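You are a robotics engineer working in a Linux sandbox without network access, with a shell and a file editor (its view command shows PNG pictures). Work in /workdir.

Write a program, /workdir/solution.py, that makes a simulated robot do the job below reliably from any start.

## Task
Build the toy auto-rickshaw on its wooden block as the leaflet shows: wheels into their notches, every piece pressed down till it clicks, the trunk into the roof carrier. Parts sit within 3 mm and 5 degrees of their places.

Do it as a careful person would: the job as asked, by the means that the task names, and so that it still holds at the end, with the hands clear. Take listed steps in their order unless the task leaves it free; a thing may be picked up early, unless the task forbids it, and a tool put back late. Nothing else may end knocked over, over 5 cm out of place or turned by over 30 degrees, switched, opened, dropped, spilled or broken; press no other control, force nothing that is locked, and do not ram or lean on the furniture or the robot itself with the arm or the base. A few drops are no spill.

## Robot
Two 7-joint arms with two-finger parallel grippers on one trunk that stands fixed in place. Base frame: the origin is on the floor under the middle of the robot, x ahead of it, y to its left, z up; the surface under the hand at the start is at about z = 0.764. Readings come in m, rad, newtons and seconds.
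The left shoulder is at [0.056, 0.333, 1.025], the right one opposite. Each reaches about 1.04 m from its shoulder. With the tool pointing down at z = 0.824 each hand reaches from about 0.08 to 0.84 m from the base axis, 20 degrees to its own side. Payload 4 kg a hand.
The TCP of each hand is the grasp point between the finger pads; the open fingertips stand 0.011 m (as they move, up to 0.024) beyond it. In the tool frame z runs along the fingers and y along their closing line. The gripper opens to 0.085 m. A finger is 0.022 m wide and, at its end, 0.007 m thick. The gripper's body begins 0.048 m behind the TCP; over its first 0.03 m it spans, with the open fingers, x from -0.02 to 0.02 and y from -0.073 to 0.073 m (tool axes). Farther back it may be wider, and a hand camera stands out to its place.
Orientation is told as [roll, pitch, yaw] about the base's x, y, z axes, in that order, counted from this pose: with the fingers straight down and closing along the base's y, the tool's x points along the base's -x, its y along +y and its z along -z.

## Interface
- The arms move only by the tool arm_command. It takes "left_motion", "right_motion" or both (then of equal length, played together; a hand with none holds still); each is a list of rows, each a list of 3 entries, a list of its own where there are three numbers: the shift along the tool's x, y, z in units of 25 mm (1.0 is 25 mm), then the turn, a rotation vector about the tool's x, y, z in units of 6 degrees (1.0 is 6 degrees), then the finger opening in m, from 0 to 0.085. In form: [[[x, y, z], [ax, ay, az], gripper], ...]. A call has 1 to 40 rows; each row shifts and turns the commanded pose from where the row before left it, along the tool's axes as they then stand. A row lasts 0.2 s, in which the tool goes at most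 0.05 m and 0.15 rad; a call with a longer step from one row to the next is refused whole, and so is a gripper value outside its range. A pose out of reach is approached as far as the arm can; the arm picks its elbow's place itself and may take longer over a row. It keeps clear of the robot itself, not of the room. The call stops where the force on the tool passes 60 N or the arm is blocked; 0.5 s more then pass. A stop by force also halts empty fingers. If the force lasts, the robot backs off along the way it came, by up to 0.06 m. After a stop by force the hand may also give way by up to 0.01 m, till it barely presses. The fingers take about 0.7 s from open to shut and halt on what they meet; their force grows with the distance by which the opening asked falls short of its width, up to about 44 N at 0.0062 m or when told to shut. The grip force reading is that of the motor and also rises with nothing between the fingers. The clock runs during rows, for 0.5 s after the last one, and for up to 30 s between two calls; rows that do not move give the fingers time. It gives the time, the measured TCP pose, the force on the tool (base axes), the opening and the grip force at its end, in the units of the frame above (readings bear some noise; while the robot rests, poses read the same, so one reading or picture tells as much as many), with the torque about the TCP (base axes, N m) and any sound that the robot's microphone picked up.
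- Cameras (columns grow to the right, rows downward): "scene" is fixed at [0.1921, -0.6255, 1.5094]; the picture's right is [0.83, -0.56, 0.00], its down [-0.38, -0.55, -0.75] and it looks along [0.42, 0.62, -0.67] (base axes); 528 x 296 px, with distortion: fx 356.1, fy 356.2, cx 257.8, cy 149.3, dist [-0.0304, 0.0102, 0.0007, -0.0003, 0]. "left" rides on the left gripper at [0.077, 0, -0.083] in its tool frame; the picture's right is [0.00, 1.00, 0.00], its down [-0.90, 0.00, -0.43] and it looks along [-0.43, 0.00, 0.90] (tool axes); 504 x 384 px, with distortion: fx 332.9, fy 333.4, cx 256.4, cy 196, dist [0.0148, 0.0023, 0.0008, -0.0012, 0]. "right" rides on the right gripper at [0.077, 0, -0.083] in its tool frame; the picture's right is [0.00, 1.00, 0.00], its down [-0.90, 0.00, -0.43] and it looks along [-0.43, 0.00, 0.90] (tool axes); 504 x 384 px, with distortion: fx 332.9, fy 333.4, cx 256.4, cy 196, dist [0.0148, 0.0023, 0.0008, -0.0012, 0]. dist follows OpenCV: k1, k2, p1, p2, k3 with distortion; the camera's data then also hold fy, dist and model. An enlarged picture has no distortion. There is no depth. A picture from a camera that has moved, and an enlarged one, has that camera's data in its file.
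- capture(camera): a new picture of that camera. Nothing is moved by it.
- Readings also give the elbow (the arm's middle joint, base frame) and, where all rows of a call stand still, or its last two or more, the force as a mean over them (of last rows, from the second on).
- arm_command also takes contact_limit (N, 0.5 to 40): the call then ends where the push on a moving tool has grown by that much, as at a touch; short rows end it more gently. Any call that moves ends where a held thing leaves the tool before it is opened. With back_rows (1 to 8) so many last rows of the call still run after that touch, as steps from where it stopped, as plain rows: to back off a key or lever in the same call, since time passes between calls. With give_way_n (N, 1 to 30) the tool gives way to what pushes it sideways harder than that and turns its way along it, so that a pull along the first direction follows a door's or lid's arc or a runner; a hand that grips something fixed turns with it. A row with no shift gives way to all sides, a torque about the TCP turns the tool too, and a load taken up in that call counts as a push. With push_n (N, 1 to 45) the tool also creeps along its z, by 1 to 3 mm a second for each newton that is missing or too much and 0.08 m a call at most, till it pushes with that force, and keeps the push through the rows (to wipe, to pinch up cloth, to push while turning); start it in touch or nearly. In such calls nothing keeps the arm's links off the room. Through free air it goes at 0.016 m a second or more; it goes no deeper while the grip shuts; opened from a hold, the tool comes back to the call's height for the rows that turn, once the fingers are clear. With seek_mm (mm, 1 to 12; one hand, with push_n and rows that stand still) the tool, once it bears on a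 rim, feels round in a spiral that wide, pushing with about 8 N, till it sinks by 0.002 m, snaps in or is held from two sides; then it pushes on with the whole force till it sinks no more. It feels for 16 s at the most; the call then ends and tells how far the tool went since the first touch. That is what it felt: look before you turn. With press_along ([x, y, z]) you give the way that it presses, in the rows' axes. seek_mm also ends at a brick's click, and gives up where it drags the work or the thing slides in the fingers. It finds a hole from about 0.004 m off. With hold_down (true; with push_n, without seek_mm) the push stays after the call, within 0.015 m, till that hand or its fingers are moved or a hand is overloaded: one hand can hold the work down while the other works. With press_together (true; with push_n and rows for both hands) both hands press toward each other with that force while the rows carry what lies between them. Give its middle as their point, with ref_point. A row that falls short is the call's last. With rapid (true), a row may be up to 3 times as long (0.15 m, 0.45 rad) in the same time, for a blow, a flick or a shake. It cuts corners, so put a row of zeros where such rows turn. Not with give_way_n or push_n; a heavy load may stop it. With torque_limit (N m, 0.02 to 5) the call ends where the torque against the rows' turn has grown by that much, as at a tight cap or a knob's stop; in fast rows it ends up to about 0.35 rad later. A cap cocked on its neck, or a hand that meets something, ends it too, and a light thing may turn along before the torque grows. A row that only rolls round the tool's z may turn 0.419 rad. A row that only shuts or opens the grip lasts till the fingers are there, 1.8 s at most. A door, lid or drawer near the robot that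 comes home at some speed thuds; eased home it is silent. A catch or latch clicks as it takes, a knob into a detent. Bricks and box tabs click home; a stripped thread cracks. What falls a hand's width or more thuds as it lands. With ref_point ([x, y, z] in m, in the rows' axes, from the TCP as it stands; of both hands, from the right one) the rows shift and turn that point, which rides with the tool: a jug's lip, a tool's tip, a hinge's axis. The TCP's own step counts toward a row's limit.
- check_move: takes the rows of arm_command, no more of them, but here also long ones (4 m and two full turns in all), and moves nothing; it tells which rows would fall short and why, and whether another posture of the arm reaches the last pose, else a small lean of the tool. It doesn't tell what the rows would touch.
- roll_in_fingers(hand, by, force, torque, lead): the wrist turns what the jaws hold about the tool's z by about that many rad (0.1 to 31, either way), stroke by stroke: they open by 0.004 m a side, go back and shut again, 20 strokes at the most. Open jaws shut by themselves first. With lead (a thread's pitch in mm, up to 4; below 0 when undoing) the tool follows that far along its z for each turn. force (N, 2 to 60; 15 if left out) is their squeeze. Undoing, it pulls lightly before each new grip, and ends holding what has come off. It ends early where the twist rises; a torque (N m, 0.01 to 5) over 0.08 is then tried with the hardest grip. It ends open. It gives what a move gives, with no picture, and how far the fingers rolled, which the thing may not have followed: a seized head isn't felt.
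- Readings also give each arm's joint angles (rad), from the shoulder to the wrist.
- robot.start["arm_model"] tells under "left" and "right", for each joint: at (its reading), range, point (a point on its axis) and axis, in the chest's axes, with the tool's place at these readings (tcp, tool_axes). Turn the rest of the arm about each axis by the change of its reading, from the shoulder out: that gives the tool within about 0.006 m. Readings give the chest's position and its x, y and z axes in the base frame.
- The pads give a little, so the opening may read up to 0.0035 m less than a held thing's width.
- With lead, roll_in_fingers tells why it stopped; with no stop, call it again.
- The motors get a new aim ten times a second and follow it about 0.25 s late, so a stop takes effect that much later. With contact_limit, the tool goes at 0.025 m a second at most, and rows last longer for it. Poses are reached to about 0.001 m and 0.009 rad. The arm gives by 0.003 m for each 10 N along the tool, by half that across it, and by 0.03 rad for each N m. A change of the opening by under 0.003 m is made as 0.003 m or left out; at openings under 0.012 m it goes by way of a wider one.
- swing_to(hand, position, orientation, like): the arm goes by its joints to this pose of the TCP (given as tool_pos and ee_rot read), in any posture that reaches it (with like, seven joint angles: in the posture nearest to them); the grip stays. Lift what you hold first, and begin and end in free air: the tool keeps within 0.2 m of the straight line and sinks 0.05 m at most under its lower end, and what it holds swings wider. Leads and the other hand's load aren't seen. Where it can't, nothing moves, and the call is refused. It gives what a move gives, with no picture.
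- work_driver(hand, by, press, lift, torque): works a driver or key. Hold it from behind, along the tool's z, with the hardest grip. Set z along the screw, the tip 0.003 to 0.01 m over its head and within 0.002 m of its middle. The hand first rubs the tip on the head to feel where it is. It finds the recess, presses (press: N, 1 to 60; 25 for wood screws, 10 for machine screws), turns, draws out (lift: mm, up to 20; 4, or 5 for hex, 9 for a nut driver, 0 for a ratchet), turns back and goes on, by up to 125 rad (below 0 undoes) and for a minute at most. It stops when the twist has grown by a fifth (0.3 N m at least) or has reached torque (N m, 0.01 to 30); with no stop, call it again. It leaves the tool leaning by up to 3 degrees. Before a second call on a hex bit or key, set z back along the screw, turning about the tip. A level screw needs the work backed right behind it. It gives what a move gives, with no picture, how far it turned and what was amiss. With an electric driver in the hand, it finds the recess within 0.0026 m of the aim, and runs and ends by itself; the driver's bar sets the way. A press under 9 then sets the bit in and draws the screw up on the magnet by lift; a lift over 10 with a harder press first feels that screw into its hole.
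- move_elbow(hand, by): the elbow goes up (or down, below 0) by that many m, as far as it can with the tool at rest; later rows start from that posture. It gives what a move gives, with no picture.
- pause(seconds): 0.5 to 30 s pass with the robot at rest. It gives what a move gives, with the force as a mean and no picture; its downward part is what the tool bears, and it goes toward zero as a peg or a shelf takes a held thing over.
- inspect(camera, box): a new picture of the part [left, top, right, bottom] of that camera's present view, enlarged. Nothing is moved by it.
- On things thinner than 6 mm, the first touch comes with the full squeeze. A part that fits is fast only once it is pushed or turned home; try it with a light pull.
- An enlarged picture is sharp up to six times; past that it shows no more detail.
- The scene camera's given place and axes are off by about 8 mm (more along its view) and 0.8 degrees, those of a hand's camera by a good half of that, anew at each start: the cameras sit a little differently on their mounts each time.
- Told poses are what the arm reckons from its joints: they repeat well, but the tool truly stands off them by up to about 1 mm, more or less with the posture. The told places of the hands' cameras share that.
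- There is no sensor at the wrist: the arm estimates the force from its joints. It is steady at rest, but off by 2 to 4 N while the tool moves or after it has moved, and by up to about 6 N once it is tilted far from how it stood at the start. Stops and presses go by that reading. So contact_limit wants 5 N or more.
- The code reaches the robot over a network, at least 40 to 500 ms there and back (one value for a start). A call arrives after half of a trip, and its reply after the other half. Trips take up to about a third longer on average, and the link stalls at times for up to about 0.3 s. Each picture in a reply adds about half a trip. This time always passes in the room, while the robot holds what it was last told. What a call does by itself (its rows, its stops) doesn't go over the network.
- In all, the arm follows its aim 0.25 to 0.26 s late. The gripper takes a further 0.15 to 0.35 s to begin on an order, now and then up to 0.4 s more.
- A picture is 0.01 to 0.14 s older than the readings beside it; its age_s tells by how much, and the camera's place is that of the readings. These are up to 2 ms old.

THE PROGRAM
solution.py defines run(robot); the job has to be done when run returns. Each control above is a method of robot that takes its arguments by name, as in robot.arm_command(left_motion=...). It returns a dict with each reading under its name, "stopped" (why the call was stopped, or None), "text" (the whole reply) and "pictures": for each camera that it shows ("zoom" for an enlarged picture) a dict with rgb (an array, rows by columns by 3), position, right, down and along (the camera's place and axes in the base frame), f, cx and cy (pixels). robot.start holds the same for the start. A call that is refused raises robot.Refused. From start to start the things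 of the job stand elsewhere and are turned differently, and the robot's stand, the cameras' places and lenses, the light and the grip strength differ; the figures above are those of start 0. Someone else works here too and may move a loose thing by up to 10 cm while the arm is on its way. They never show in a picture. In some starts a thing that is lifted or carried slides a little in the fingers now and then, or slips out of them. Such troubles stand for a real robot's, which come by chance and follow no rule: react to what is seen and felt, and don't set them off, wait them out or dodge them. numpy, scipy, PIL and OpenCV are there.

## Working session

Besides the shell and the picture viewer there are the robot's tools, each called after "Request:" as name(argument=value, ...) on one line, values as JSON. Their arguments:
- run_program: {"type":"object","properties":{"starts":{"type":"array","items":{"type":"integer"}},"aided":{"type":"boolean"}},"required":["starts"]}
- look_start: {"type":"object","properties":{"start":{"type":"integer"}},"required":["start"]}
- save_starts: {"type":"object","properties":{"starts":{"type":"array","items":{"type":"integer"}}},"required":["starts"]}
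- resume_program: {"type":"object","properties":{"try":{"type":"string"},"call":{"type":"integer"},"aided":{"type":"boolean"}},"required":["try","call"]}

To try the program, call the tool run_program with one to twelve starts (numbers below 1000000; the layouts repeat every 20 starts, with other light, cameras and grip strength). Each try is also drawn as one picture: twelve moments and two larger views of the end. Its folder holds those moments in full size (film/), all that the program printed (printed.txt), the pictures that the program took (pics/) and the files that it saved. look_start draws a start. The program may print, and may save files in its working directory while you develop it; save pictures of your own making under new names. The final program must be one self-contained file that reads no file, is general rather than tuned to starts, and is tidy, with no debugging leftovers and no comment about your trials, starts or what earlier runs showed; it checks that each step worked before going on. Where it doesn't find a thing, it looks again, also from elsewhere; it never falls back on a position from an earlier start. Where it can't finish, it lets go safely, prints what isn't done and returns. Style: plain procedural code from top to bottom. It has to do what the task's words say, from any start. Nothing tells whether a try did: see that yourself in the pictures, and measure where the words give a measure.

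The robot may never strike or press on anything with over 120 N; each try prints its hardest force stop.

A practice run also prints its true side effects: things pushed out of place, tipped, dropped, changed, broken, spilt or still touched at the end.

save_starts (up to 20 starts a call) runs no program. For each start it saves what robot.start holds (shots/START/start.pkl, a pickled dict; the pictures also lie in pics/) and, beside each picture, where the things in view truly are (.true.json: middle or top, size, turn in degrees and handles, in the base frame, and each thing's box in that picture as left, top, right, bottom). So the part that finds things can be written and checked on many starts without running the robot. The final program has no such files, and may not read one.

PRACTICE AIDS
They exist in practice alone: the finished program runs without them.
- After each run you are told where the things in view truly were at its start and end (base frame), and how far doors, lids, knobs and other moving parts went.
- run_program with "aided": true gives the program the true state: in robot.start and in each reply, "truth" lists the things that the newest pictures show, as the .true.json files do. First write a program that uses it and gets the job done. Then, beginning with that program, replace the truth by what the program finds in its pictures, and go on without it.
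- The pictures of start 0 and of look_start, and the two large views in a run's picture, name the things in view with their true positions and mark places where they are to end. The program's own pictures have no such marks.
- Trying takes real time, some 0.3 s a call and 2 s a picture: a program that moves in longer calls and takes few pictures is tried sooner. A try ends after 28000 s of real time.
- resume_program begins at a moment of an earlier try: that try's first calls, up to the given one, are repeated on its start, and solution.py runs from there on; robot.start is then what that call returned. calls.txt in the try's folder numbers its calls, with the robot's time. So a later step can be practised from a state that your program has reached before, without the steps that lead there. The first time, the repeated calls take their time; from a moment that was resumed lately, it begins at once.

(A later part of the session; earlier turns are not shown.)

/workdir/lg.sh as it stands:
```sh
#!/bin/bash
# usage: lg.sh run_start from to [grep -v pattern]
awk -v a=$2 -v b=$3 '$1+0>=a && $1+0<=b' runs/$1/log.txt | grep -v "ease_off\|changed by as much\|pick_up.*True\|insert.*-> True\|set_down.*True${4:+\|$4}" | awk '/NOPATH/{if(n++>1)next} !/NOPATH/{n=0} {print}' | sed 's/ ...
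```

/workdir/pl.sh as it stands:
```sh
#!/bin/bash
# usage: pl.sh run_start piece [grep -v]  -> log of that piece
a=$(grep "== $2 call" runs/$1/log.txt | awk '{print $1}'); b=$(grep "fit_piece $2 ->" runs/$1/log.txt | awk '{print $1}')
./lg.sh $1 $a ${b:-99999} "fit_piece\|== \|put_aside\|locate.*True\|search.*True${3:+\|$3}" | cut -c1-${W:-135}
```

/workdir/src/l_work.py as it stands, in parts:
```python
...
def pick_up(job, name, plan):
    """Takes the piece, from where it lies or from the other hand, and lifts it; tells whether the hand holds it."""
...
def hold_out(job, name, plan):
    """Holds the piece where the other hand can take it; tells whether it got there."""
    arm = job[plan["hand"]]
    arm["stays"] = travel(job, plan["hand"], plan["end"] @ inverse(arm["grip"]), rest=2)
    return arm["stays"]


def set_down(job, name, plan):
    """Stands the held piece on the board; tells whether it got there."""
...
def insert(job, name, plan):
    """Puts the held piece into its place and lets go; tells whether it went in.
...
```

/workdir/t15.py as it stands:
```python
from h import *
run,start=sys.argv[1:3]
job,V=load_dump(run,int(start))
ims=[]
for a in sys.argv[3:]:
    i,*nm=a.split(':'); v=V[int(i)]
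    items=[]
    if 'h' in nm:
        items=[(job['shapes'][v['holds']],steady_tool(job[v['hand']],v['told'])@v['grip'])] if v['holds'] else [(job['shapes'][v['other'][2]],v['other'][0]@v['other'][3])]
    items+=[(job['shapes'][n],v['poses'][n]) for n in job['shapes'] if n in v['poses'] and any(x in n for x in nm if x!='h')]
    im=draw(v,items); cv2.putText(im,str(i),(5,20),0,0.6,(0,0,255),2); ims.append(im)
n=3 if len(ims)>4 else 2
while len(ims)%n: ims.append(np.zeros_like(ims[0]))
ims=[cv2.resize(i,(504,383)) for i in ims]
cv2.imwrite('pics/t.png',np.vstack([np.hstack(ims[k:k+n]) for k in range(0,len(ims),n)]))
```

Request:
run_program(starts=[300,302,303,304,306,307,308,309,310,311,313,317])

```text
start 300: the program ran to its end; ended at 3535 s after 1786 calls; force stops 0; side effects: none; picture: runs/031_start300/film.png
truly, at the start (base frame, m): rear axle middle [0.685, 0.071, 0.797], turned -90.0 degrees; front wheel middle [0.624, -0.064, 0.797], turned -4.0 degrees; toy trunk middle [0.585, -0.37, 0.793], turned -90.0 degrees; toy floor middle [0.49, 0.28, 0.798], turned -90.0 degrees; front mudguard middle [0.402, 0.128, 0.783], turned 154.0 degrees; toy headlamp middle [0.605, 0.189, 0.789], turned -90.0 degrees; passenger seat middle [0.596, 0.456, 0.789], turned 85.0 degrees; driver seat middle [0.761, 0.44, 0.78], turned 49.0 degrees; toy handlebar middle [0.605, 0.245, 0.806], turned -90.0 degrees; front cowl middle [0.788, -0.264, 0.772], turned 14.0 degrees; toy windscreen middle [0.665, -0.225, 0.796], turned -90.0 degrees; rear shell middle [0.665, -0.359, 0.821], turned -90.0 degrees; grille door middle [0.71, 0.36, 0.817], turned -90.0 degrees; grille door middle [0.67, 0.36, 0.817], turned -90.0 degrees; toy canopy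 middle [0.49, -0.273, 0.792], turned -90.0 degrees; roof carrier middle [0.732, -0.109, 0.783], turned 156.0 degrees
truly, at the end (base frame, m): rear axle middle [0.541, 0.091, 0.801], turned -90.0 degrees; front wheel middle [0.541, -0.099, 0.8], turned -90.0 degrees; toy trunk middle [0.542, 0.07, 0.933], turned 90.0 degrees; toy floor middle [0.541, 0.041, 0.824], turned -90.0 degrees; front mudguard middle [0.541, -0.09, 0.82], turned -90.0 degrees; toy headlamp middle [0.541, -0.093, 0.85], turned -90.0 degrees; passenger seat middle [0.541, 0.084, 0.84], turned -90.0 degrees; driver seat middle [0.541, -0.001, 0.824], turned 89.0 degrees; toy handlebar middle [0.541, -0.024, 0.841], turned -90.0 degrees; front cowl middle [0.541, -0.041, 0.836], turned -90.0 degrees; toy windscreen middle [0.541, -0.041, 0.881], turned -90.0 degrees; rear shell middle [0.541, 0.097, 0.856], turned -90.0 degrees; grille door middle [0.589, 0.014, 0.852], turned -90.0 degrees; grille door middle [0.493, 0.014, 0.852], turned -91.0 degrees; toy canopy middle [0.541, 0.038, 0.917], turned -90.0 degrees; roof carrier middle [0.541, 0.071, 0.92], turned -90.0 degrees
The rickshaw is built.

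start 302: the program ran to its end; ended at 2395 s after 1243 calls; force stops 0; side effects: none; picture: runs/031_start302/film.png
truly, at the start (base frame, m): rear axle middle [0.735, 0.121, 0.797], turned -90.0 degrees; front wheel middle [0.698, 0.184, 0.797], turned -22.0 degrees; toy trunk middle [0.635, -0.32, 0.793], turned -90.0 degrees; toy floor middle [0.54, 0.33, 0.798], turned -90.0 degrees; front mudguard middle [0.436, 0.014, 0.782], turned -83.0 degrees; toy headlamp middle [0.655, 0.239, 0.789], turned -90.0 degrees; passenger seat middle [0.655, 0.432, 0.804], turned -90.0 degrees; driver seat middle [0.655, 0.35, 0.788], turned -90.0 degrees; toy handlebar middle [0.655, 0.295, 0.806], turned -90.0 degrees; front cowl middle [0.715, -0.225, 0.801], turned -90.0 degrees; toy windscreen middle [0.715, -0.175, 0.796], turned -90.0 degrees; rear shell middle [0.715, -0.309, 0.821], turned -90.0 degrees; grille door middle [0.76, 0.41, 0.817], turned -90.0 degrees; grille door middle [0.72, 0.41, 0.817], turned -90.0 degrees; toy canopy middle [0.54, -0.223, 0.792], turned -90.0 degrees; roof carrier middle [0.763, -0.062, 0.783], turned 167.0 degrees
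truly, at the end (base frame, m): rear axle middle [0.592, 0.139, 0.8], turned -90.0 degrees; front wheel middle [0.591, -0.051, 0.8], turned -90.0 degrees; toy trunk middle [0.592, 0.119, 0.933], turned 90.0 degrees; toy floor middle [0.592, 0.089, 0.824], turned -90.0 degrees; front mudguard middle [0.591, -0.042, 0.82], turned -90.0 degrees; toy headlamp middle [0.591, -0.044, 0.85], turned -90.0 degrees; passenger seat middle [0.592, 0.132, 0.84], turned -90.0 degrees; driver seat middle [0.592, 0.047, 0.824], turned -90.0 degrees; toy handlebar middle [0.592, 0.024, 0.841], turned 90.0 degrees; front cowl middle [0.591, 0.008, 0.836], turned -90.0 degrees; toy windscreen middle [0.591, 0.008, 0.881], turned -90.0 degrees; rear shell middle [0.592, 0.146, 0.856], turned -90.0 degrees; grille door middle [0.64, 0.062, 0.852], turned -90.0 degrees; grille door middle [0.544, 0.063, 0.852], turned -90.0 degrees; toy canopy middle [0.592, 0.087, 0.917], turned -90.0 degrees; roof carrier middle [0.592, 0.119, 0.92], turned 90.0 degrees
The rickshaw is built.

start 303: the program ran to its end; ended at 1518 s after 693 calls; force stops 0; side effects: none; picture: runs/031_start303/film.png
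truly, at the start (base frame, m): rear axle middle [0.635, -0.029, 0.797], turned -90.0 degrees; front wheel middle [0.399, -0.099, 0.797], turned 174.0 degrees; toy trunk middle [0.496, -0.525, 0.785], turned 78.0 degrees; toy floor middle [0.44, 0.18, 0.798], turned -90.0 degrees; front mudguard middle [0.595, 0.053, 0.794], turned 57.0 degrees; toy headlamp middle [0.563, -0.188, 0.783], turned -109.0 degrees; passenger seat middle [0.555, 0.282, 0.804], turned -90.0 degrees; driver seat middle [0.724, 0.27, 0.776], turned -7.0 degrees; toy handlebar middle [0.555, 0.145, 0.806], turned -90.0 degrees; front cowl middle [0.741, -0.391, 0.772], turned 12.0 degrees; toy windscreen middle [0.615, -0.325, 0.796], turned -90.0 degrees; rear shell middle [0.615, -0.459, 0.821], turned -90.0 degrees; grille door middle [0.66, 0.26, 0.817], turned -90.0 degrees; grille door middle [0.62, 0.26, 0.817], turned -90.0 degrees; toy canopy middle [0.44, -0.372, 0.792], turned -90.0 degrees; roof carrier middle [0.676, -0.241, 0.783], turned -4.0 degrees
truly, at the end (base frame, m): rear axle middle [0.491, -0.011, 0.8], turned -90.0 degrees; front wheel middle [0.49, -0.201, 0.8], turned 90.0 degrees; toy trunk middle [0.496, -0.525, 0.785], turned 78.0 degrees; toy floor middle [0.491, -0.061, 0.824], turned -90.0 degrees; front mudguard middle [0.491, -0.192, 0.82], turned -90.0 degrees; toy headlamp middle [0.826, 0.129, 0.773], turned 118.0 degrees; passenger seat middle [0.491, -0.018, 0.84], turned -89.0 degrees; driver seat middle [0.491, -0.103, 0.824], turned 90.0 degrees; toy handlebar middle [0.58, 0.192, 0.785], turned 82.0 degrees; front cowl middle [0.741, -0.391, 0.772], turned 12.0 degrees; toy windscreen middle [0.615, -0.325, 0.796], turned -90.0 degrees;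 rear shell middle [0.615, -0.458, 0.821], turned -90.0 degrees; grille door middle [0.66, 0.26, 0.817], turned -90.0 degrees; grille door middle [0.62, 0.26, 0.817], turned -90.0 degrees; toy canopy middle [0.44, -0.372, 0.792], turned -90.0 degrees; roof carrier middle [0.676, -0.241, 0.783], turned -4.0 degrees
Not fitted: headlamp, handlebar, rear shell, cowl, windscreen, right door, left door, canopy, roof carrier, trunk

start 304: the program ran to its end; ended at 2822 s after 1464 calls; force stops 0; side effects: rk grille2 on the floor; picture: runs/031_start304/film.png
truly, at the start (base frame, m): rear axle middle [0.685, -0.079, 0.797], turned -90.0 degrees; front wheel middle [0.624, -0.164, 0.797], turned 157.0 degrees; toy trunk middle [0.585, -0.52, 0.793], turned -90.0 degrees; toy floor middle [0.49, 0.13, 0.798], turned -90.0 degrees; front mudguard middle [0.708, 0.001, 0.794], turned 99.0 degrees; toy headlamp middle [0.605, 0.039, 0.789], turned -90.0 degrees; passenger seat middle [0.561, 0.312, 0.796], turned 81.0 degrees; driver seat middle [0.605, 0.15, 0.788], turned -90.0 degrees; toy handlebar middle [0.605, 0.095, 0.806], turned -90.0 degrees; front cowl middle [0.665, -0.425, 0.801], turned -90.0 degrees; toy windscreen middle [0.665, -0.375, 0.796], turned -90.0 degrees; rear shell middle [0.665, -0.509, 0.821], turned -90.0 degrees; grille door middle [0.71, 0.21, 0.817], turned -90.0 degrees; grille door middle [0.67, 0.21, 0.817], turned -90.0 degrees; toy canopy middle [0.49, -0.423, 0.792], turned -90.0 degrees; roof carrier middle [0.71, -0.245, 0.783], turned 20.0 degrees
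truly, at the end (base frame, m): rear axle middle [0.539, -0.06, 0.8], turned -89.0 degrees; front wheel middle [0.541, -0.25, 0.8], turned -90.0 degrees; toy trunk middle [0.585, -0.52, 0.793], turned -90.0 degrees; toy floor middle [0.54, -0.11, 0.824], turned -89.0 degrees; front mudguard middle [0.542, -0.241, 0.82], turned -89.0 degrees; toy headlamp middle [0.542, -0.243, 0.85], turned -88.0 degrees; passenger seat middle [0.54, -0.067, 0.84], turned -89.0 degrees; driver seat middle [0.541, -0.152, 0.824], turned -89.0 degrees; toy handlebar middle [0.541, -0.175, 0.841], turned 91.0 degrees; front cowl middle [0.541, -0.191, 0.836], turned -89.0 degrees; toy windscreen middle [0.541, -0.191, 0.881], turned -89.0 degrees; rear shell middle [0.539, -0.053, 0.856], turned -90.0 degrees; grille door middle [0.711, 0.211, 0.817], turned -90.0 degrees; grille door middle [0.271, -0.2, 0.003], turned -128.0 degrees; toy canopy middle [0.49, -0.423, 0.792], turned -90.0 degrees; roof carrier middle [0.711, -0.245, 0.783], turned 20.0 degrees
Not fitted: right door, left door, canopy, roof carrier, trunk

start 306: the program ran to its end; ended at 2358 s after 1205 calls; force stops 0; side effects: none; picture: runs/031_start306/film.png
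truly, at the start (base frame, m): rear axle middle [0.685, -0.029, 0.797], turned -90.0 degrees; front wheel middle [0.63, -0.114, 0.797], turned 44.0 degrees; toy trunk middle [0.568, -0.521, 0.782], turned -180.0 degrees; toy floor middle [0.49, 0.18, 0.798], turned -90.0 degrees; front mudguard middle [0.671, 0.05, 0.793], turned 165.0 degrees; toy headlamp middle [0.605, 0.089, 0.789], turned -90.0 degrees; passenger seat middle [0.605, 0.282, 0.804], turned -90.0 degrees; driver seat middle [0.652, 0.347, 0.78], turned 90.0 degrees; toy handlebar middle [0.605, 0.145, 0.806], turned -90.0 degrees; front cowl middle [0.77, -0.431, 0.777], turned 0.0 degrees; toy windscreen middle [0.665, -0.325, 0.796], turned -90.0 degrees; rear shell middle [0.665, -0.459, 0.821], turned -90.0 degrees; grille door middle [0.71, 0.26, 0.817], turned -90.0 degrees; grille door middle [0.67, 0.26, 0.817], turned -90.0 degrees; toy canopy middle [0.483, -0.386, 0.792], turned -15.0 degrees; roof carrier middle [0.621, -0.236, 0.783], turned -91.0 degrees
truly, at the end (base frame, m): rear axle middle [0.542, -0.009, 0.8], turned -90.0 degrees; front wheel middle [0.542, -0.199, 0.8], turned 90.0 degrees; toy trunk middle [0.542, -0.028, 0.933], turned 90.0 degrees; toy floor middle [0.542, -0.059, 0.824], turned -90.0 degrees; front mudguard middle [0.541, -0.19, 0.82], turned -91.0 degrees; toy headlamp middle [0.541, -0.192, 0.85], turned -91.0 degrees; passenger seat middle [0.542, -0.016, 0.84], turned -90.0 degrees; driver seat middle [0.541, -0.101, 0.824], turned 90.0 degrees; toy handlebar middle [0.541, -0.124, 0.841], turned 90.0 degrees; front cowl middle [0.541, -0.14, 0.836], turned -90.0 degrees; toy windscreen middle [0.541, -0.14, 0.881], turned -90.0 degrees; rear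 shell middle [0.542, -0.002, 0.856], turned -90.0 degrees; grille door middle [0.589, -0.086, 0.852], turned -90.0 degrees; grille door middle [0.493, -0.086, 0.852], turned 90.0 degrees; toy canopy middle [0.542, -0.061, 0.917], turned -90.0 degrees; roof carrier middle [0.542, -0.029, 0.92], turned -90.0 degrees
The rickshaw is built.

start 307: the program ran to its end; ended at 2058 s after 1054 calls; force stops 0; side effects: none; picture: runs/031_start307/film.png
truly, at the start (base frame, m): rear axle middle [0.685, 0.021, 0.797], turned -90.0 degrees; front wheel middle [0.62, -0.049, 0.797], turned -131.0 degrees; toy trunk middle [0.585, -0.42, 0.793], turned -90.0 degrees; toy floor middle [0.49, 0.23, 0.798], turned -90.0 degrees; front mudguard middle [0.676, 0.094, 0.793], turned 34.0 degrees; toy headlamp middle [0.605, 0.139, 0.789], turned -90.0 degrees; passenger seat middle [0.605, 0.332, 0.804], turned -90.0 degrees; driver seat middle [0.765, 0.289, 0.78], turned 0.0 degrees; toy handlebar middle [0.605, 0.195, 0.806], turned -90.0 degrees; front cowl middle [0.665, -0.325, 0.801], turned -90.0 degrees; toy windscreen middle [0.665, -0.275, 0.796], turned -90.0 degrees; rear shell middle [0.665, -0.409, 0.821], turned -90.0 degrees; grille door middle [0.71, 0.31, 0.817], turned -90.0 degrees; grille door middle [0.67, 0.31, 0.817], turned -90.0 degrees; toy canopy middle [0.49, -0.323, 0.792], turned -90.0 degrees; roof carrier middle [0.665, -0.175, 0.783], turned -90.0 degrees
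truly, at the end (base frame, m): rear axle middle [0.542, 0.04, 0.8], turned -90.0 degrees; front wheel middle [0.542, -0.15, 0.8], turned -89.0 degrees; toy trunk middle [0.542, 0.02, 0.933], turned -90.0 degrees; toy floor middle [0.542, -0.01, 0.824], turned -90.0 degrees; front mudguard middle [0.541, -0.141, 0.82], turned -90.0 degrees; toy headlamp middle [0.541, -0.144, 0.85], turned -90.0 degrees; passenger seat middle [0.542, 0.033, 0.84], turned -90.0 degrees; driver seat middle [0.541, -0.052, 0.824], turned -90.0 degrees; toy handlebar middle [0.541, -0.075, 0.841], turned 90.0 degrees; front cowl middle [0.541, -0.092, 0.836], turned 90.0 degrees; toy windscreen middle [0.541, -0.092, 0.881], turned -90.0 degrees; rear shell middle [0.542, 0.046, 0.856], turned -90.0 degrees; grille door middle [0.589, -0.037, 0.852], turned 90.0 degrees; grille door middle [0.493, -0.037, 0.852], turned -90.0 degrees; toy canopy middle [0.542, -0.013, 0.917], turned -90.0 degrees; roof carrier middle [0.542, 0.02, 0.92], turned -90.0 degrees
The rickshaw is built.

start 308: the program ran to its end; ended at 1595 s after 763 calls; force stops 0; side effects: none; picture: runs/031_start308/film.png
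truly, at the start (base frame, m): rear axle middle [0.749, 0.135, 0.797], turned 179.0 degrees; front wheel middle [0.783, -0.027, 0.781], turned 44.0 degrees; toy trunk middle [0.59, -0.225, 0.793], turned 93.0 degrees; toy floor middle [0.49, 0.33, 0.798], turned -90.0 degrees; front mudguard middle [0.662, 0.187, 0.792], turned 130.0 degrees; toy headlamp middle [0.496, 0.498, 0.773], turned -31.0 degrees; passenger seat middle [0.605, 0.432, 0.804], turned -90.0 degrees; driver seat middle [0.766, 0.462, 0.778], turned -11.0 degrees; toy handlebar middle [0.605, 0.295, 0.806], turned -90.0 degrees; front cowl middle [0.665, -0.225, 0.801], turned -90.0 degrees; toy windscreen middle [0.665, -0.175, 0.796], turned -90.0 degrees; rear shell middle [0.665, -0.309, 0.821], turned -90.0 degrees; grille door middle [0.71, 0.41, 0.817], turned -90.0 degrees; grille door middle [0.67, 0.41, 0.817], turned -90.0 degrees; toy canopy middle [0.49, -0.223, 0.792], turned -90.0 degrees; roof carrier middle [0.665, -0.075, 0.783], turned -90.0 degrees
truly, at the end (base frame, m): rear axle middle [0.539, 0.141, 0.8], turned 90.0 degrees; front wheel middle [0.54, -0.049, 0.8], turned 90.0 degrees; toy trunk middle [0.59, -0.225, 0.793], turned 93.0 degrees; toy floor middle [0.54, 0.091, 0.824], turned -90.0 degrees; front mudguard middle [0.54, -0.04, 0.82], turned -90.0 degrees; toy headlamp middle [0.603, 0.128, 0.781], turned 167.0 degrees; passenger seat middle [0.54, 0.134, 0.84], turned -90.0 degrees; driver seat middle [0.54, 0.049, 0.824], turned -90.0 degrees; toy handlebar middle [0.605, 0.295, 0.806], turned -80.0 degrees; front cowl middle [0.665, -0.225, 0.801], turned -90.0 degrees; toy windscreen middle [0.665, -0.175, 0.796], turned -90.0 degrees; rear shell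 middle [0.665, -0.309, 0.821], turned -90.0 degrees; grille door middle [0.71, 0.41, 0.817], turned -90.0 degrees; grille door middle [0.683, 0.41, 0.816], turned -90.0 degrees; toy canopy middle [0.49, -0.223, 0.792], turned -90.0 degrees; roof carrier middle [0.665, -0.075, 0.783], turned -90.0 degrees
Not fitted: headlamp, handlebar, rear shell, cowl, windscreen, right door, left door, canopy, roof carrier, trunk

start 309: the program ran to its end; ended at 2397 s after 1238 calls; force stops 0; side effects: none; picture: runs/031_start309/film.png
truly, at the start (base frame, m): rear axle middle [0.685, -0.029, 0.797], turned -90.0 degrees; front wheel middle [0.638, -0.119, 0.797], turned -12.0 degrees; toy trunk middle [0.531, -0.521, 0.782], turned 180.0 degrees; toy floor middle [0.49, 0.18, 0.798], turned -90.0 degrees; front mudguard middle [0.731, 0.082, 0.794], turned 114.0 degrees; toy headlamp middle [0.605, 0.089, 0.789], turned -90.0 degrees; passenger seat middle [0.605, 0.282, 0.804], turned -90.0 degrees; driver seat middle [0.769, 0.231, 0.778], turned -9.0 degrees; toy handlebar middle [0.605, 0.145, 0.806], turned -90.0 degrees; front cowl middle [0.665, -0.375, 0.801], turned -90.0 degrees; toy windscreen middle [0.665, -0.325, 0.796], turned -90.0 degrees; rear shell middle [0.665, -0.459, 0.821], turned -90.0 degrees; grille door middle [0.71, 0.26, 0.817], turned -90.0 degrees; grille door middle [0.67, 0.26, 0.817], turned -90.0 degrees; toy canopy middle [0.49, -0.373, 0.792], turned -90.0 degrees; roof carrier middle [0.734, -0.203, 0.782], turned 5.0 degrees
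truly, at the end (base frame, m): rear axle middle [0.541, -0.009, 0.8], turned -90.0 degrees; front wheel middle [0.539, -0.199, 0.8], turned 90.0 degrees; toy trunk middle [0.541, -0.03, 0.933], turned -89.0 degrees; toy floor middle [0.54, -0.059, 0.824], turned -90.0 degrees; front mudguard middle [0.541, -0.19, 0.82], turned -90.0 degrees; toy headlamp middle [0.541, -0.193, 0.85], turned -90.0 degrees; passenger seat middle [0.54, -0.016, 0.84], turned -90.0 degrees; driver seat middle [0.54, -0.101, 0.824], turned -90.0 degrees; toy handlebar middle [0.54, -0.124, 0.841], turned 91.0 degrees; front cowl middle [0.541, -0.141, 0.836], turned -90.0 degrees; toy windscreen middle [0.541, -0.141, 0.881], turned -90.0 degrees; rear shell middle [0.54, -0.003, 0.856], turned -90.0 degrees; grille door middle [0.588, -0.086, 0.852], turned -90.0 degrees; grille door middle [0.492, -0.087, 0.852], turned 90.0 degrees; toy canopy middle [0.54, -0.062, 0.917], turned -90.0 degrees; roof carrier middle [0.54, -0.029, 0.92], turned -90.0 degrees
The rickshaw is built.

start 310: the program ran to its end; ended at 3146 s after 1118 calls; force stops 0; side effects: none; picture: runs/031_start310/film.png
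truly, at the start (base frame, m): rear axle middle [0.685, -0.029, 0.797], turned -90.0 degrees; front wheel middle [0.734, -0.132, 0.797], turned 177.0 degrees; toy trunk middle [0.585, -0.47, 0.793], turned -90.0 degrees; toy floor middle [0.49, 0.18, 0.798], turned -90.0 degrees; front mudguard middle [0.668, 0.07, 0.794], turned 130.0 degrees; toy headlamp middle [0.605, 0.089, 0.789], turned -90.0 degrees; passenger seat middle [0.605, 0.282, 0.804], turned -90.0 degrees; driver seat middle [0.605, 0.2, 0.788], turned -90.0 degrees; toy handlebar middle [0.605, 0.145, 0.806], turned -90.0 degrees; front cowl middle [0.783, -0.392, 0.772], turned -3.0 degrees; toy windscreen middle [0.665, -0.325, 0.796], turned -90.0 degrees; rear shell middle [0.665, -0.459, 0.821], turned -90.0 degrees; grille door middle [0.71, 0.26, 0.817], turned -90.0 degrees; grille door middle [0.67, 0.26, 0.817], turned -90.0 degrees; toy canopy middle [0.49, -0.373, 0.792], turned -90.0 degrees; roof carrier middle [0.631, -0.182, 0.783], turned -63.0 degrees
truly, at the end (base frame, m): rear axle middle [0.542, -0.009, 0.8], turned -90.0 degrees; front wheel middle [0.542, -0.199, 0.8], turned 90.0 degrees; toy trunk middle [0.585, -0.47, 0.793], turned -90.0 degrees; toy floor middle [0.541, -0.059, 0.824], turned -90.0 degrees; front mudguard middle [0.541, -0.19, 0.82], turned -90.0 degrees; toy headlamp middle [0.633, 0.149, 0.795], turned 72.0 degrees; passenger seat middle [0.541, -0.016, 0.84], turned -90.0 degrees; driver seat middle [0.541, -0.101, 0.824], turned -90.0 degrees; toy handlebar middle [0.605, 0.145, 0.806], turned -90.0 degrees; front cowl middle [0.783, -0.392, 0.772], turned -3.0 degrees; toy windscreen middle [0.665, -0.325, 0.796], turned -90.0 degrees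; rear shell middle [0.665, -0.459, 0.821], turned -90.0 degrees; grille door middle [0.71, 0.26, 0.817], turned -90.0 degrees; grille door middle [0.67, 0.26, 0.817], turned -90.0 degrees; toy canopy middle [0.49, -0.373, 0.792], turned -90.0 degrees; roof carrier middle [0.631, -0.182, 0.783], turned -63.0 degrees
Not fitted: headlamp, handlebar, rear shell, cowl, windscreen, right door, left door, canopy, roof carrier, trunk

start 311: the program ran to its end; ended at 4385 s after 2577 calls; force stops 0; side effects: none; picture: runs/031_start311/film.png
truly, at the start (base frame, m): rear axle middle [0.716, 0.092, 0.793], turned -84.0 degrees; front wheel middle [0.626, -0.055, 0.797], turned 134.0 degrees; toy trunk middle [0.585, -0.328, 0.793], turned 78.0 degrees; toy floor middle [0.49, 0.23, 0.798], turned -90.0 degrees; front mudguard middle [0.414, -0.059, 0.786], turned -38.0 degrees; toy headlamp middle [0.605, 0.139, 0.789], turned -90.0 degrees; passenger seat middle [0.768, 0.394, 0.789], turned 23.0 degrees; driver seat middle [0.604, 0.329, 0.788], turned -1.0 degrees; toy handlebar middle [0.605, 0.195, 0.806], turned -90.0 degrees; front cowl middle [0.775, -0.342, 0.776], turned 1.0 degrees; toy windscreen middle [0.665, -0.275, 0.796], turned -90.0 degrees; rear shell middle [0.665, -0.409, 0.821], turned -90.0 degrees; grille door middle [0.71, 0.31, 0.817], turned -90.0 degrees; grille door middle [0.67, 0.31, 0.817], turned -90.0 degrees; toy canopy middle [0.49, -0.323, 0.792], turned -90.0 degrees; roof carrier middle [0.731, -0.15, 0.782], turned -103.0 degrees
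truly, at the end (base frame, m): rear axle middle [0.541, 0.04, 0.8], turned -90.0 degrees; front wheel middle [0.542, -0.15, 0.8], turned -90.0 degrees; toy trunk middle [0.586, -0.328, 0.793], turned 78.0 degrees; toy floor middle [0.542, -0.01, 0.824], turned -90.0 degrees; front mudguard middle [0.542, -0.141, 0.82], turned -90.0 degrees; toy headlamp middle [0.542, -0.143, 0.85], turned -89.0 degrees; passenger seat middle [0.541, 0.033, 0.84], turned -90.0 degrees; driver seat middle [0.542, -0.052, 0.824], turned -90.0 degrees; toy handlebar middle [0.542, -0.075, 0.841], turned 90.0 degrees; front cowl middle [0.542, -0.091, 0.836], turned -90.0 degrees; toy windscreen middle [0.542, -0.092, 0.888], turned 91.0 degrees; rear shell middle [0.541, 0.047, 0.856], turned -90.0 degrees; grille door middle [0.59, -0.036, 0.852], turned -90.0 degrees; grille door middle [0.494, -0.037, 0.852], turned -90.0 degrees; toy canopy middle [0.632, 0.311, 0.792], turned -89.0 degrees; roof carrier middle [0.732, -0.15, 0.782], turned -103.0 degrees
Not fitted: canopy, roof carrier, trunk

start 313: the program ran to its end; ended at 2735 s after 1252 calls; force stops 0; side effects: none; picture: runs/031_start313/film.png
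truly, at the start (base frame, m): rear axle middle [0.735, 0.121, 0.797], turned -90.0 degrees; front wheel middle [0.679, 0.034, 0.797], turned -75.0 degrees; toy trunk middle [0.604, -0.374, 0.782], turned -173.0 degrees; toy floor middle [0.54, 0.33, 0.798], turned -90.0 degrees; front mudguard middle [0.735, 0.22, 0.794], turned -90.0 degrees; toy headlamp middle [0.655, 0.239, 0.789], turned -90.0 degrees; passenger seat middle [0.655, 0.432, 0.804], turned -90.0 degrees; driver seat middle [0.655, 0.35, 0.788], turned -90.0 degrees; toy handlebar middle [0.655, 0.295, 0.806], turned -90.0 degrees; front cowl middle [0.715, -0.225, 0.801], turned -90.0 degrees; toy windscreen middle [0.715, -0.175, 0.796], turned -90.0 degrees; rear shell middle [0.715, -0.309, 0.821], turned -90.0 degrees; grille door middle [0.76, 0.41, 0.817], turned -90.0 degrees; grille door middle [0.72, 0.41, 0.817], turned -90.0 degrees; toy canopy middle [0.54, -0.223, 0.792], turned -90.0 degrees; roof carrier middle [0.715, -0.075, 0.783], turned -90.0 degrees
truly, at the end (base frame, m): rear axle middle [0.591, 0.141, 0.8], turned -90.0 degrees; front wheel middle [0.59, -0.049, 0.8], turned -90.0 degrees; toy trunk middle [0.591, 0.121, 0.933], turned 90.0 degrees; toy floor middle [0.592, 0.091, 0.824], turned -91.0 degrees; front mudguard middle [0.591, -0.04, 0.82], turned -90.0 degrees; toy headlamp middle [0.591, -0.043, 0.85], turned -90.0 degrees; passenger seat middle [0.592, 0.134, 0.84], turned -90.0 degrees; driver seat middle [0.591, 0.049, 0.824], turned -91.0 degrees; toy handlebar middle [0.591, 0.026, 0.841], turned -90.0 degrees; front cowl middle [0.591, 0.009, 0.836], turned -90.0 degrees; toy windscreen middle [0.591, 0.009, 0.881], turned 90.0 degrees; rear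 shell middle [0.592, 0.147, 0.856], turned -91.0 degrees; grille door middle [0.639, 0.063, 0.852], turned 90.0 degrees; grille door middle [0.543, 0.064, 0.852], turned 89.0 degrees; toy canopy middle [0.592, 0.088, 0.917], turned -90.0 degrees; roof carrier middle [0.592, 0.121, 0.92], turned -90.0 degrees
The rickshaw is built.

start 317: the program ran to its end; ended at 4386 s after 1854 calls; force stops 0; side effects: rk screen on the floor; picture: runs/031_start317/film.png
truly, at the start (base frame, m): rear axle middle [0.735, -0.029, 0.797], turned -90.0 degrees; front wheel middle [0.489, -0.113, 0.797], turned 20.0 degrees; toy trunk middle [0.562, -0.516, 0.784], turned 2.0 degrees; toy floor middle [0.54, 0.18, 0.798], turned -90.0 degrees; front mudguard middle [0.735, 0.07, 0.794], turned -90.0 degrees; toy headlamp middle [0.655, 0.089, 0.789], turned -90.0 degrees; passenger seat middle [0.655, 0.282, 0.804], turned -90.0 degrees; driver seat middle [0.655, 0.2, 0.788], turned -90.0 degrees; toy handlebar middle [0.655, 0.145, 0.806], turned -90.0 degrees; front cowl middle [0.715, -0.375, 0.801], turned -90.0 degrees; toy windscreen middle [0.715, -0.325, 0.796], turned -90.0 degrees; rear shell middle [0.715, -0.459, 0.821], turned -90.0 degrees; grille door middle [0.76, 0.26, 0.817], turned -90.0 degrees; grille door middle [0.72, 0.26, 0.817], turned -90.0 degrees; toy canopy middle [0.54, -0.373, 0.792], turned -90.0 degrees; roof carrier middle [0.766, -0.184, 0.783], turned -60.0 degrees
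truly, at the end (base frame, m): rear axle middle [0.591, -0.01, 0.8], turned -90.0 degrees; front wheel middle [0.591, -0.2, 0.8], turned 90.0 degrees; toy trunk middle [0.562, -0.517, 0.784], turned 1.0 degrees; toy floor middle [0.592, -0.059, 0.824], turned -90.0 degrees; front mudguard middle [0.592, -0.19, 0.82], turned -90.0 degrees; toy headlamp middle [0.592, -0.193, 0.85], turned -90.0 degrees; passenger seat middle [0.592, -0.016, 0.84], turned -90.0 degrees; driver seat middle [0.592, -0.101, 0.824], turned 90.0 degrees; toy handlebar middle [0.592, -0.124, 0.841], turned -90.0 degrees; front cowl middle [0.592, -0.141, 0.836], turned -90.0 degrees; rear shell middle [0.592, -0.003, 0.856], turned -90.0 degrees; grille door middle [0.761, 0.26, 0.817], turned -90.0 degrees; grille door middle [0.721, 0.26, 0.817], turned -90.0 degrees; toy canopy middle [0.541, -0.373, 0.792], turned -90.0 degrees; roof carrier middle [0.767, -0.184, 0.783], turned -60.0 degrees; toy frame middle [0.592, -0.091, 0.797], turned -90.0 degrees
Not fitted: windscreen, right door, left door, canopy, roof carrier, trunk
```

```bash
cd /workdir
for d in runs/031_start*; do echo -n "${d#runs/031_} "; grep -c DROP $d/log.txt; done | xargs; cat > dl.sh <<'E'
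#!/bin/bash
# dl.sh run_start piece -> brief log of a piece
W=${W:-140} ./pl.sh $1 "$2" "check_grip\|lower\|push_down\| ! \|set_opening\|pick_up.*True\|insert.*True\|track\|hold_out.*True\|set_down.*True" | sed "s/ $2//"
E
chmod +x dl.sh; for s in 303 308 310; do echo "-- $s"; ./dl.sh 031_start$s headlamp | head -24; done
```

```text
start300 12 start302 13 start303 4 start304 12 start306 12 start307 13 start308 8 start309 16 start310 6 start311 11 start313 15 start317 7
-- 303
1031 PLAN <94.7 82.8 -23.2|81.7 -36.9 -19.4> r w32 come44 go44 tilt 10>60 tip(5 -2 9) STOP <-185.9 167.1 -13.9|169.4 -90.0 0> 4s
1054 DROP <-99.5 180.4 99.9|69.1 -88.4 86.6>
1056 set_down -> False
1081 study v212.. False 0.132 None
1103 study v215.. False 0.0404 None
1118 study v218.. False 0.164 None
1132 study v221.. False 0.159 None
1132 locate -> False
1188 study v234.. False 0.178 None
1188 locate -> False
1257 study v242.. False 0.222 None
1271 study v245.. False 0.204 None
1285 study v248.. False 0.251 None
1285 locate -> False
1285 search -> False
1312 study right door v254.. True 0.792 <-354.1 133.4 -23.8|0.1 0 -0.6>
1338 study v260.. False 0.16 None
1359 study v263.. False 0.246 None
1370 study v266.. False 0.194 None
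1385 study v269.. False 0.0999 None
1385 locate -> False
1418 locate -> False
1480 study v287.. False 0.085 None
1495 study v290.. False -0.0252 None
-- 308
1017 PLAN <-433.9 -44.7 -33.7|-74.2 -3.1 59.1> l w23 come35 go35 tilt 29>45 tip(0 1 13) 0s
1033 DROP <-318.1 16.8 99.2|-50.7 10.3 46.7>
1034 insert -> False
1057 study v206.. False 0.036 None
1072 study v209.. True 0.716 <-341.2 84.9 -18.3|2.9 -65.8 -26.7>
1090 study right door v215.. True 0.631 <-352.1 134.9 -23.8|-18.1 -0.4 -0.5>
1090 PLAN <-341.2 84.9 -18.3|2.9 -65.8 -26.7> l w22 come30 go34 tilt 6>60 tip(-3 0 11) STOP <-220.7 180.3 -17.7|0 0 -30.4> 2s
1118 move {5} at [-318.6 180.8 -52.8] F [-2.6 -1.1 -0.2] w21.5 
1121 PLAN <-220.7 180.8 -17.7|0 0 -30.4> l w22 come34 go34 tilt 0>0 tip(2 0 3) 0s
1134 DROP <-14.6 100.9 89.9|-0.4 0.3 -14.4>
1136 insert -> False
1157 study v227.. False 0.0254 None
1173 study v230.. False 0.271 None
1173 locate -> False
1229 study v243.. False 0.261 None
1229 locate -> False
1286 study v251.. False 0.226 None
1299 study v254.. False 0.244 None
1314 study v257.. False 0.243 None
1314 locate -> False
1314 search -> False
1335 study v263.. False 0.0569 None
1349 study v266.. False 0.374 None
1369 study v269.. False 0.174 None
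-- 310
1322 PLAN <-184.8 64.6 -25.0|0 0 0> r w22 come34 go34 tilt 0>0 tip(2 0 3) 1s
1338 DROP <-105.6 35.6 139.4|1.2 -3.2 12.6>
1340 insert -> False
1375 study v243.. False 0.0176 None
1391 study v246.. True 0.705 <-242.1 90.6 -0.8|169.1 -2.1 162.1>
1391 PLAN <-242.1 90.6 -0.8|169.1 -2.1 162.1> NONE
1391 SHOVE None
1439 study v252.. False 0.144 None
1500 study v255.. False 0.245 None
1518 study v258.. True 0.707 <-242.2 90.5 -1.1|169.0 -2.1 162.0>
1518 PLAN <-242.2 90.5 -1.1|169.0 -2.1 162.0> NONE
1518 SHOVE None
1567 study v264.. False 0.141 None
1582 study v267.. True 0.71 <-242.1 90.5 -0.7|169.0 -2.0 161.7>
1582 PLAN <-242.1 90.5 -0.7|169.0 -2.0 161.7> NONE
1582 SHOVE None
1631 study v273.. False 0.149 None
1645 study v276.. True 0.701 <-242.1 90.6 -0.9|168.8 -2.3 161.9>
1645 PLAN <-242.1 90.6 -0.9|168.8 -2.3 161.9> NONE
1645 SHOVE None
1694 study v282.. False 0.147 None
1738 study v285.. False 0.254 None
1757 study v288.. True 0.695 <-242.1 90.5 -0.9|169.0 -2.4 161.5>
1757 PLAN <-242.1 90.5 -0.9|169.0 -2.4 161.5> NONE
```

```bash
cd /workdir && echo "-- 307"; ./dl.sh 031_start307 cowl | head -20; echo "-- 311"; W=150 ./pl.sh 031_start311 windscreen "track" | tail -14; echo "-- 304"; ./dl.sh 031_start304 "right door" | head -8; echo "-- 317"; ./dl.sh 031_start317 windscreen | grep -v "study.*False\|locate" | head -24
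```

```text
-- 307
1410 press_home rear shell -> right
1410 PLAN <280.5 125.5 -25.1|0 0 0.1> r w17 come29 go29 tilt 15>15 tip(0 -47 24) 4s
1428 DROP <206.9 100.0 109.6|-0.7 0.1 0.2>
1429 insert -> False
1454 study v274.. True 0.666 <184.7 49.1 -18.7|0.2 0.1 -175.7>
1454 PLAN <184.7 49.1 -18.7|0.2 0.1 -175.7> r w17 come29 go29 tilt 15>15 tip(0 -47 24) 4s
1501 inspect_piece v292 v293 0.65 (-0.3 -1.0 1.8|-0.3 -0.1 0) | r290 0.59(-0.3 -0.3 0) l291 0.70(0.8 -1.7 0)
1543 press_home -> left
1543 PLAN windscreen <230.6 125.4 -25.2|0 0 -0.2> r w6 come18 go18 tilt 0>0 tip(0 -0 28) 1s
-- 311
2082 inspect_piece v407 v408 0.61 (0 0.1 0|0 -0.1 0.1) | r405 0.66(0 0.2 0) l406 0.72(0.1 0.8 2.0)
2107 study windscreen v412.. True 0.598 <45.7 -0.5 58.2|0 0.4 -179.8>
2107 PLAN windscreen <45.7 -0.5 58.2|0 0.4 -179.8> r w6 come18 go18 tilt 0>0 tip(0 -0 28) 0s
2125 check_grip v418 v419 0.58 (-0.1 -0.2 0.7|-0.3 0.1 0.1) | r416 0.75(0.2 0.1 0) l417 0.76(0.5 0.8 1.6)
2130 check_grip v422 v423 0.58 (0.2 -0.1 0.1|0 -0.2 0) | r420 0.75(0 0.2 0) l421 0.77(0.7 0.6 1.5)
2153 check_grip v426 v427 0.57 (-0.1 0 0.2|0.2 0.1 0) | r424 0.73(-0.4 0 0) l425 0.75(0.7 0.5 1.6)
2159 inspect_piece v430 v431 0.68 (0.3 0.1 -0.1|-0.1 -0.8 0.2) | r428 0.73(0 0.1 0) l429 0.72(0.7 0.6 1.5)
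2172 move {8} at [45.1 -0.7 105.7] F [-0.1 1.9 3.1] w0.0 
2189 press_home windscreen -> right
2189 inspect_piece v434 v435 0.57 (0 -0.3 0|0.1 0.5 -0.3) | r432 0.70(0.1 -0.5 0) l433 0.73(0 1.0 1.8)
2197 move {8} at [45.7 0.3 105.5] F [0.1 1.3 2.9] w0.0 
2210 press_home windscreen -> right
2210 inspect_piece v438 v439 0.56 (-0.1 -0.4 -0.1|0 0 0) | r436 0.70(-0.2 0 0) l437 0.72(0.1 0.9 1.9)
2210 PLAN right door <-355.9 130.0 -25.0|-0.1 0 0.7> l w5 come17 go17 tilt 0>0 tip(-0 0 57) 1s
-- 304
1615 PLAN <-352.5 134.6 -24.1|0.6 0 -0.4> l w5 come17 go17 tilt 1>0 tip(-0 0 57) 0s
1632 DROP <-7.3 -47.8 156.0|-0.2 0.1 0>
1633 insert -> False
1667 study v333.. False 0.157 None
1686 study v336.. True 0.627 <-5.8 -108.2 -28.9|-98.4 0.4 -164.7>
1686 PLAN <-5.8 -108.2 -28.9|-98.4 0.4 -164.7> NONE
1686 SHOVE [right <22.8 -81.3 -1.2|174.0 13.8 -91.2> <22.5 -117.3 -1.2|174.0 13.8 -91.2>]
1734 study v342.. True 0.579 <-5.4 -124.6 -30.9|98.8 -2.0 11.2>
-- 317
1100 press_home cowl -> right
1100 PLAN <230.6 125.0 -24.8|0 0 -0.1> r w6 come18 go18 tilt 0>0 tip(0 -0 28) 1s
1116 DROP <128.8 78.3 108.9|0.1 -0.3 1.1>
1118 insert -> False
1140 study v229.. True 0.676 <99.3 55.5 -27.2|55.5 84.1 91.0>
1140 PLAN <99.3 55.5 -27.2|55.5 84.1 91.0> r w40 come52 go0 tilt 11>47 tip(-0 30 20) HANDOVER <9.9 -34.1 248.5|0 45.0 -149.4> 6s
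1167 DROP <10.0 -28.7 235.8|-8.8 51.3 -143.4>
1169 hold_out -> False
1377 study v266.. True 0.415 <-122.8 12.0 55.7|-4.8 -0.1 0.6>
1397 study right door v272.. True 0.715 <-356.2 126.2 -23.5|-0.1 0.1 0.4>
1416 study left door v278.. True 0.522 <-356.6 165.2 -21.3|0.2 -0.9 -179.0>
1416 PLAN <-122.8 12.0 55.7|-4.8 -0.1 0.6> NONE
1416 SHOVE None
1516 study v293.. True 0.387 <500.2 170.2 -29.7|0.1 -21.1 -173.4>
1516 PLAN <500.2 170.2 -29.7|0.1 -21.1 -173.4> r w6 come13 go18 tilt 36>30 tip(0 26 34) 0s
1535 pick_up -> False
1715 study v330.. True 0.397 <-123.3 13.6 59.3|0.1 0.6 1.0>
1715 PLAN <-123.3 13.6 59.3|0.1 0.6 1.0> r w6 come18 go18 tilt 8>0 tip(0 43 36) lean8 8s
1752 pick_up -> False
1777 study v337.. True 0.403 <-122.8 11.7 55.8|-6.8 0.6 0>
1777 PLAN <-122.8 11.7 55.8|-6.8 0.6 0> NONE
1777 SHOVE None
2034 study v379.. True 0.413 <-123.2 11.2 64.0|-3.7 0.1 0.5>
2034 PLAN <-123.2 11.2 64.0|-3.7 0.1 0.5> r w6 come18 go18 tilt 4>0 tip(0 -21 36) 1s
```

```bash
cd /workdir && W=125 ./pl.sh 031_start311 windscreen "track\|check_grip" | sed 's/ windscreen//' | awk '{print}' | tail -52 | cut -c1-118; ./dl.sh 031_start304 "right door" | sed -n 9,16p
```

```text
1820 press_home cowl -> right
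1820 PLAN <230.5 125.3 -25.2|0 0 0> r w6 come18 go18 tilt 0>0 tip(0 -0 28) 1s
1835 DROP <72.4 27.1 105.4|-0.1 -1.0 1.3>
1837 insert -> False
1860 study v333.. True 0.549 <66.3 88.3 8.1|-89.7 0.2 -174.6>
1860 PLAN <66.3 88.3 8.1|-89.7 0.2 -174.6> l w6 come18 go18 tilt 30>60 tip(0 -35 12) 1s
2026 inspect_piece v399 v400 0.50 (-2.4 -0.6 -1.0|0 -0.1 0.3) | l397 0.57(0.1 -0.1 0) r398 0.60(-0.7 -1.0 0.3)
2048 move {8} at [44.4 0.3 105.7] F [-1.2 2.7 4.3] w0.0 
2061 press_home -> right
2061 inspect_piece v403 v404 0.60 (0.9 -0.4 0.5|0.1 -0.1 0) | r401 0.66(-0.1 -0.6 0) l402 0.71(0.1 0.9 2.0)
2069 move {8} at [44.4 -0.6 105.7] F [1.1 0.6 4.3] w0.0 
2082 press_home -> right
2082 inspect_piece v407 v408 0.61 (0 0.1 0|0 -0.1 0.1) | r405 0.66(0 0.2 0) l406 0.72(0.1 0.8 2.0)
2107 study v412.. True 0.598 <45.7 -0.5 58.2|0 0.4 -179.8>
2107 PLAN <45.7 -0.5 58.2|0 0.4 -179.8> r w6 come18 go18 tilt 0>0 tip(0 -0 28) 0s
2159 inspect_piece v430 v431 0.68 (0.3 0.1 -0.1|-0.1 -0.8 0.2) | r428 0.73(0 0.1 0) l429 0.72(0.7 0.6 1.5)
2172 move {8} at [45.1 -0.7 105.7] F [-0.1 1.9 3.1] w0.0 
2189 press_home -> right
2189 inspect_piece v434 v435 0.57 (0 -0.3 0|0.1 0.5 -0.3) | r432 0.70(0.1 -0.5 0) l433 0.73(0 1.0 1.8)
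2197 move {8} at [45.7 0.3 105.5] F [0.1 1.3 2.9] w0.0 
2210 press_home -> right
2210 inspect_piece v438 v439 0.56 (-0.1 -0.4 -0.1|0 0 0) | r436 0.70(-0.2 0 0) l437 0.72(0.1 0.9 1.9)
2210 PLAN right door <-355.9 130.0 -25.0|-0.1 0 0.7> l w5 come17 go17 tilt 0>0 tip(-0 0 57) 1s
1734 PLAN <-5.4 -124.6 -30.9|98.8 -2.0 11.2> NONE
1734 SHOVE [right <58.6 -136.3 -12.0|180.0 0 149.5> <40.4 -167.3 -12.0|180.0 0 149.5>]
1777 study v348.. True 0.691 <-20.6 -131.2 -35.5|-93.3 0.4 -172.4>
1777 PLAN <-20.6 -131.2 -35.5|-93.3 0.4 -172.4> NONE
1777 SHOVE [right <-74.5 -171.9 -12.4|168.1 -9.2 -179.6> <-38.5 -172.3 -12.4|168.1 -9.2 -179.6>]
1822 study v354.. False -0.336 None
1838 study v357.. False 0.225 None
1847 study v360.. False 0.115 None
```

```bash
cd /workdir && export OMP_NUM_THREADS=1; W=100 ./pl.sh 031_start307 cowl | grep "check_grip\|track" | cut -c1-60 | head -5; python t15.py 031 307 274 275 276 280 281 293
```

```text
1419 track v270 0.98 (-1.4 -0.4 0|-0.1 -0.1 0)
1465 track v277 0.85 (0.9 0.9 0.1|0.3 -0.2 -0.2)
1478 check_grip v280 v281 0.78 (0.6 -1.2 -0.1|-0.4 -0.5 -0.2
1485 check_grip v284 v285 0.72 (-0.1 0 -0.1|-0.1 0.1 -0.2) |
1496 check_grip v288 v289 0.41 (-0.1 0 0|0 0.1 -0.1) | r286 
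```

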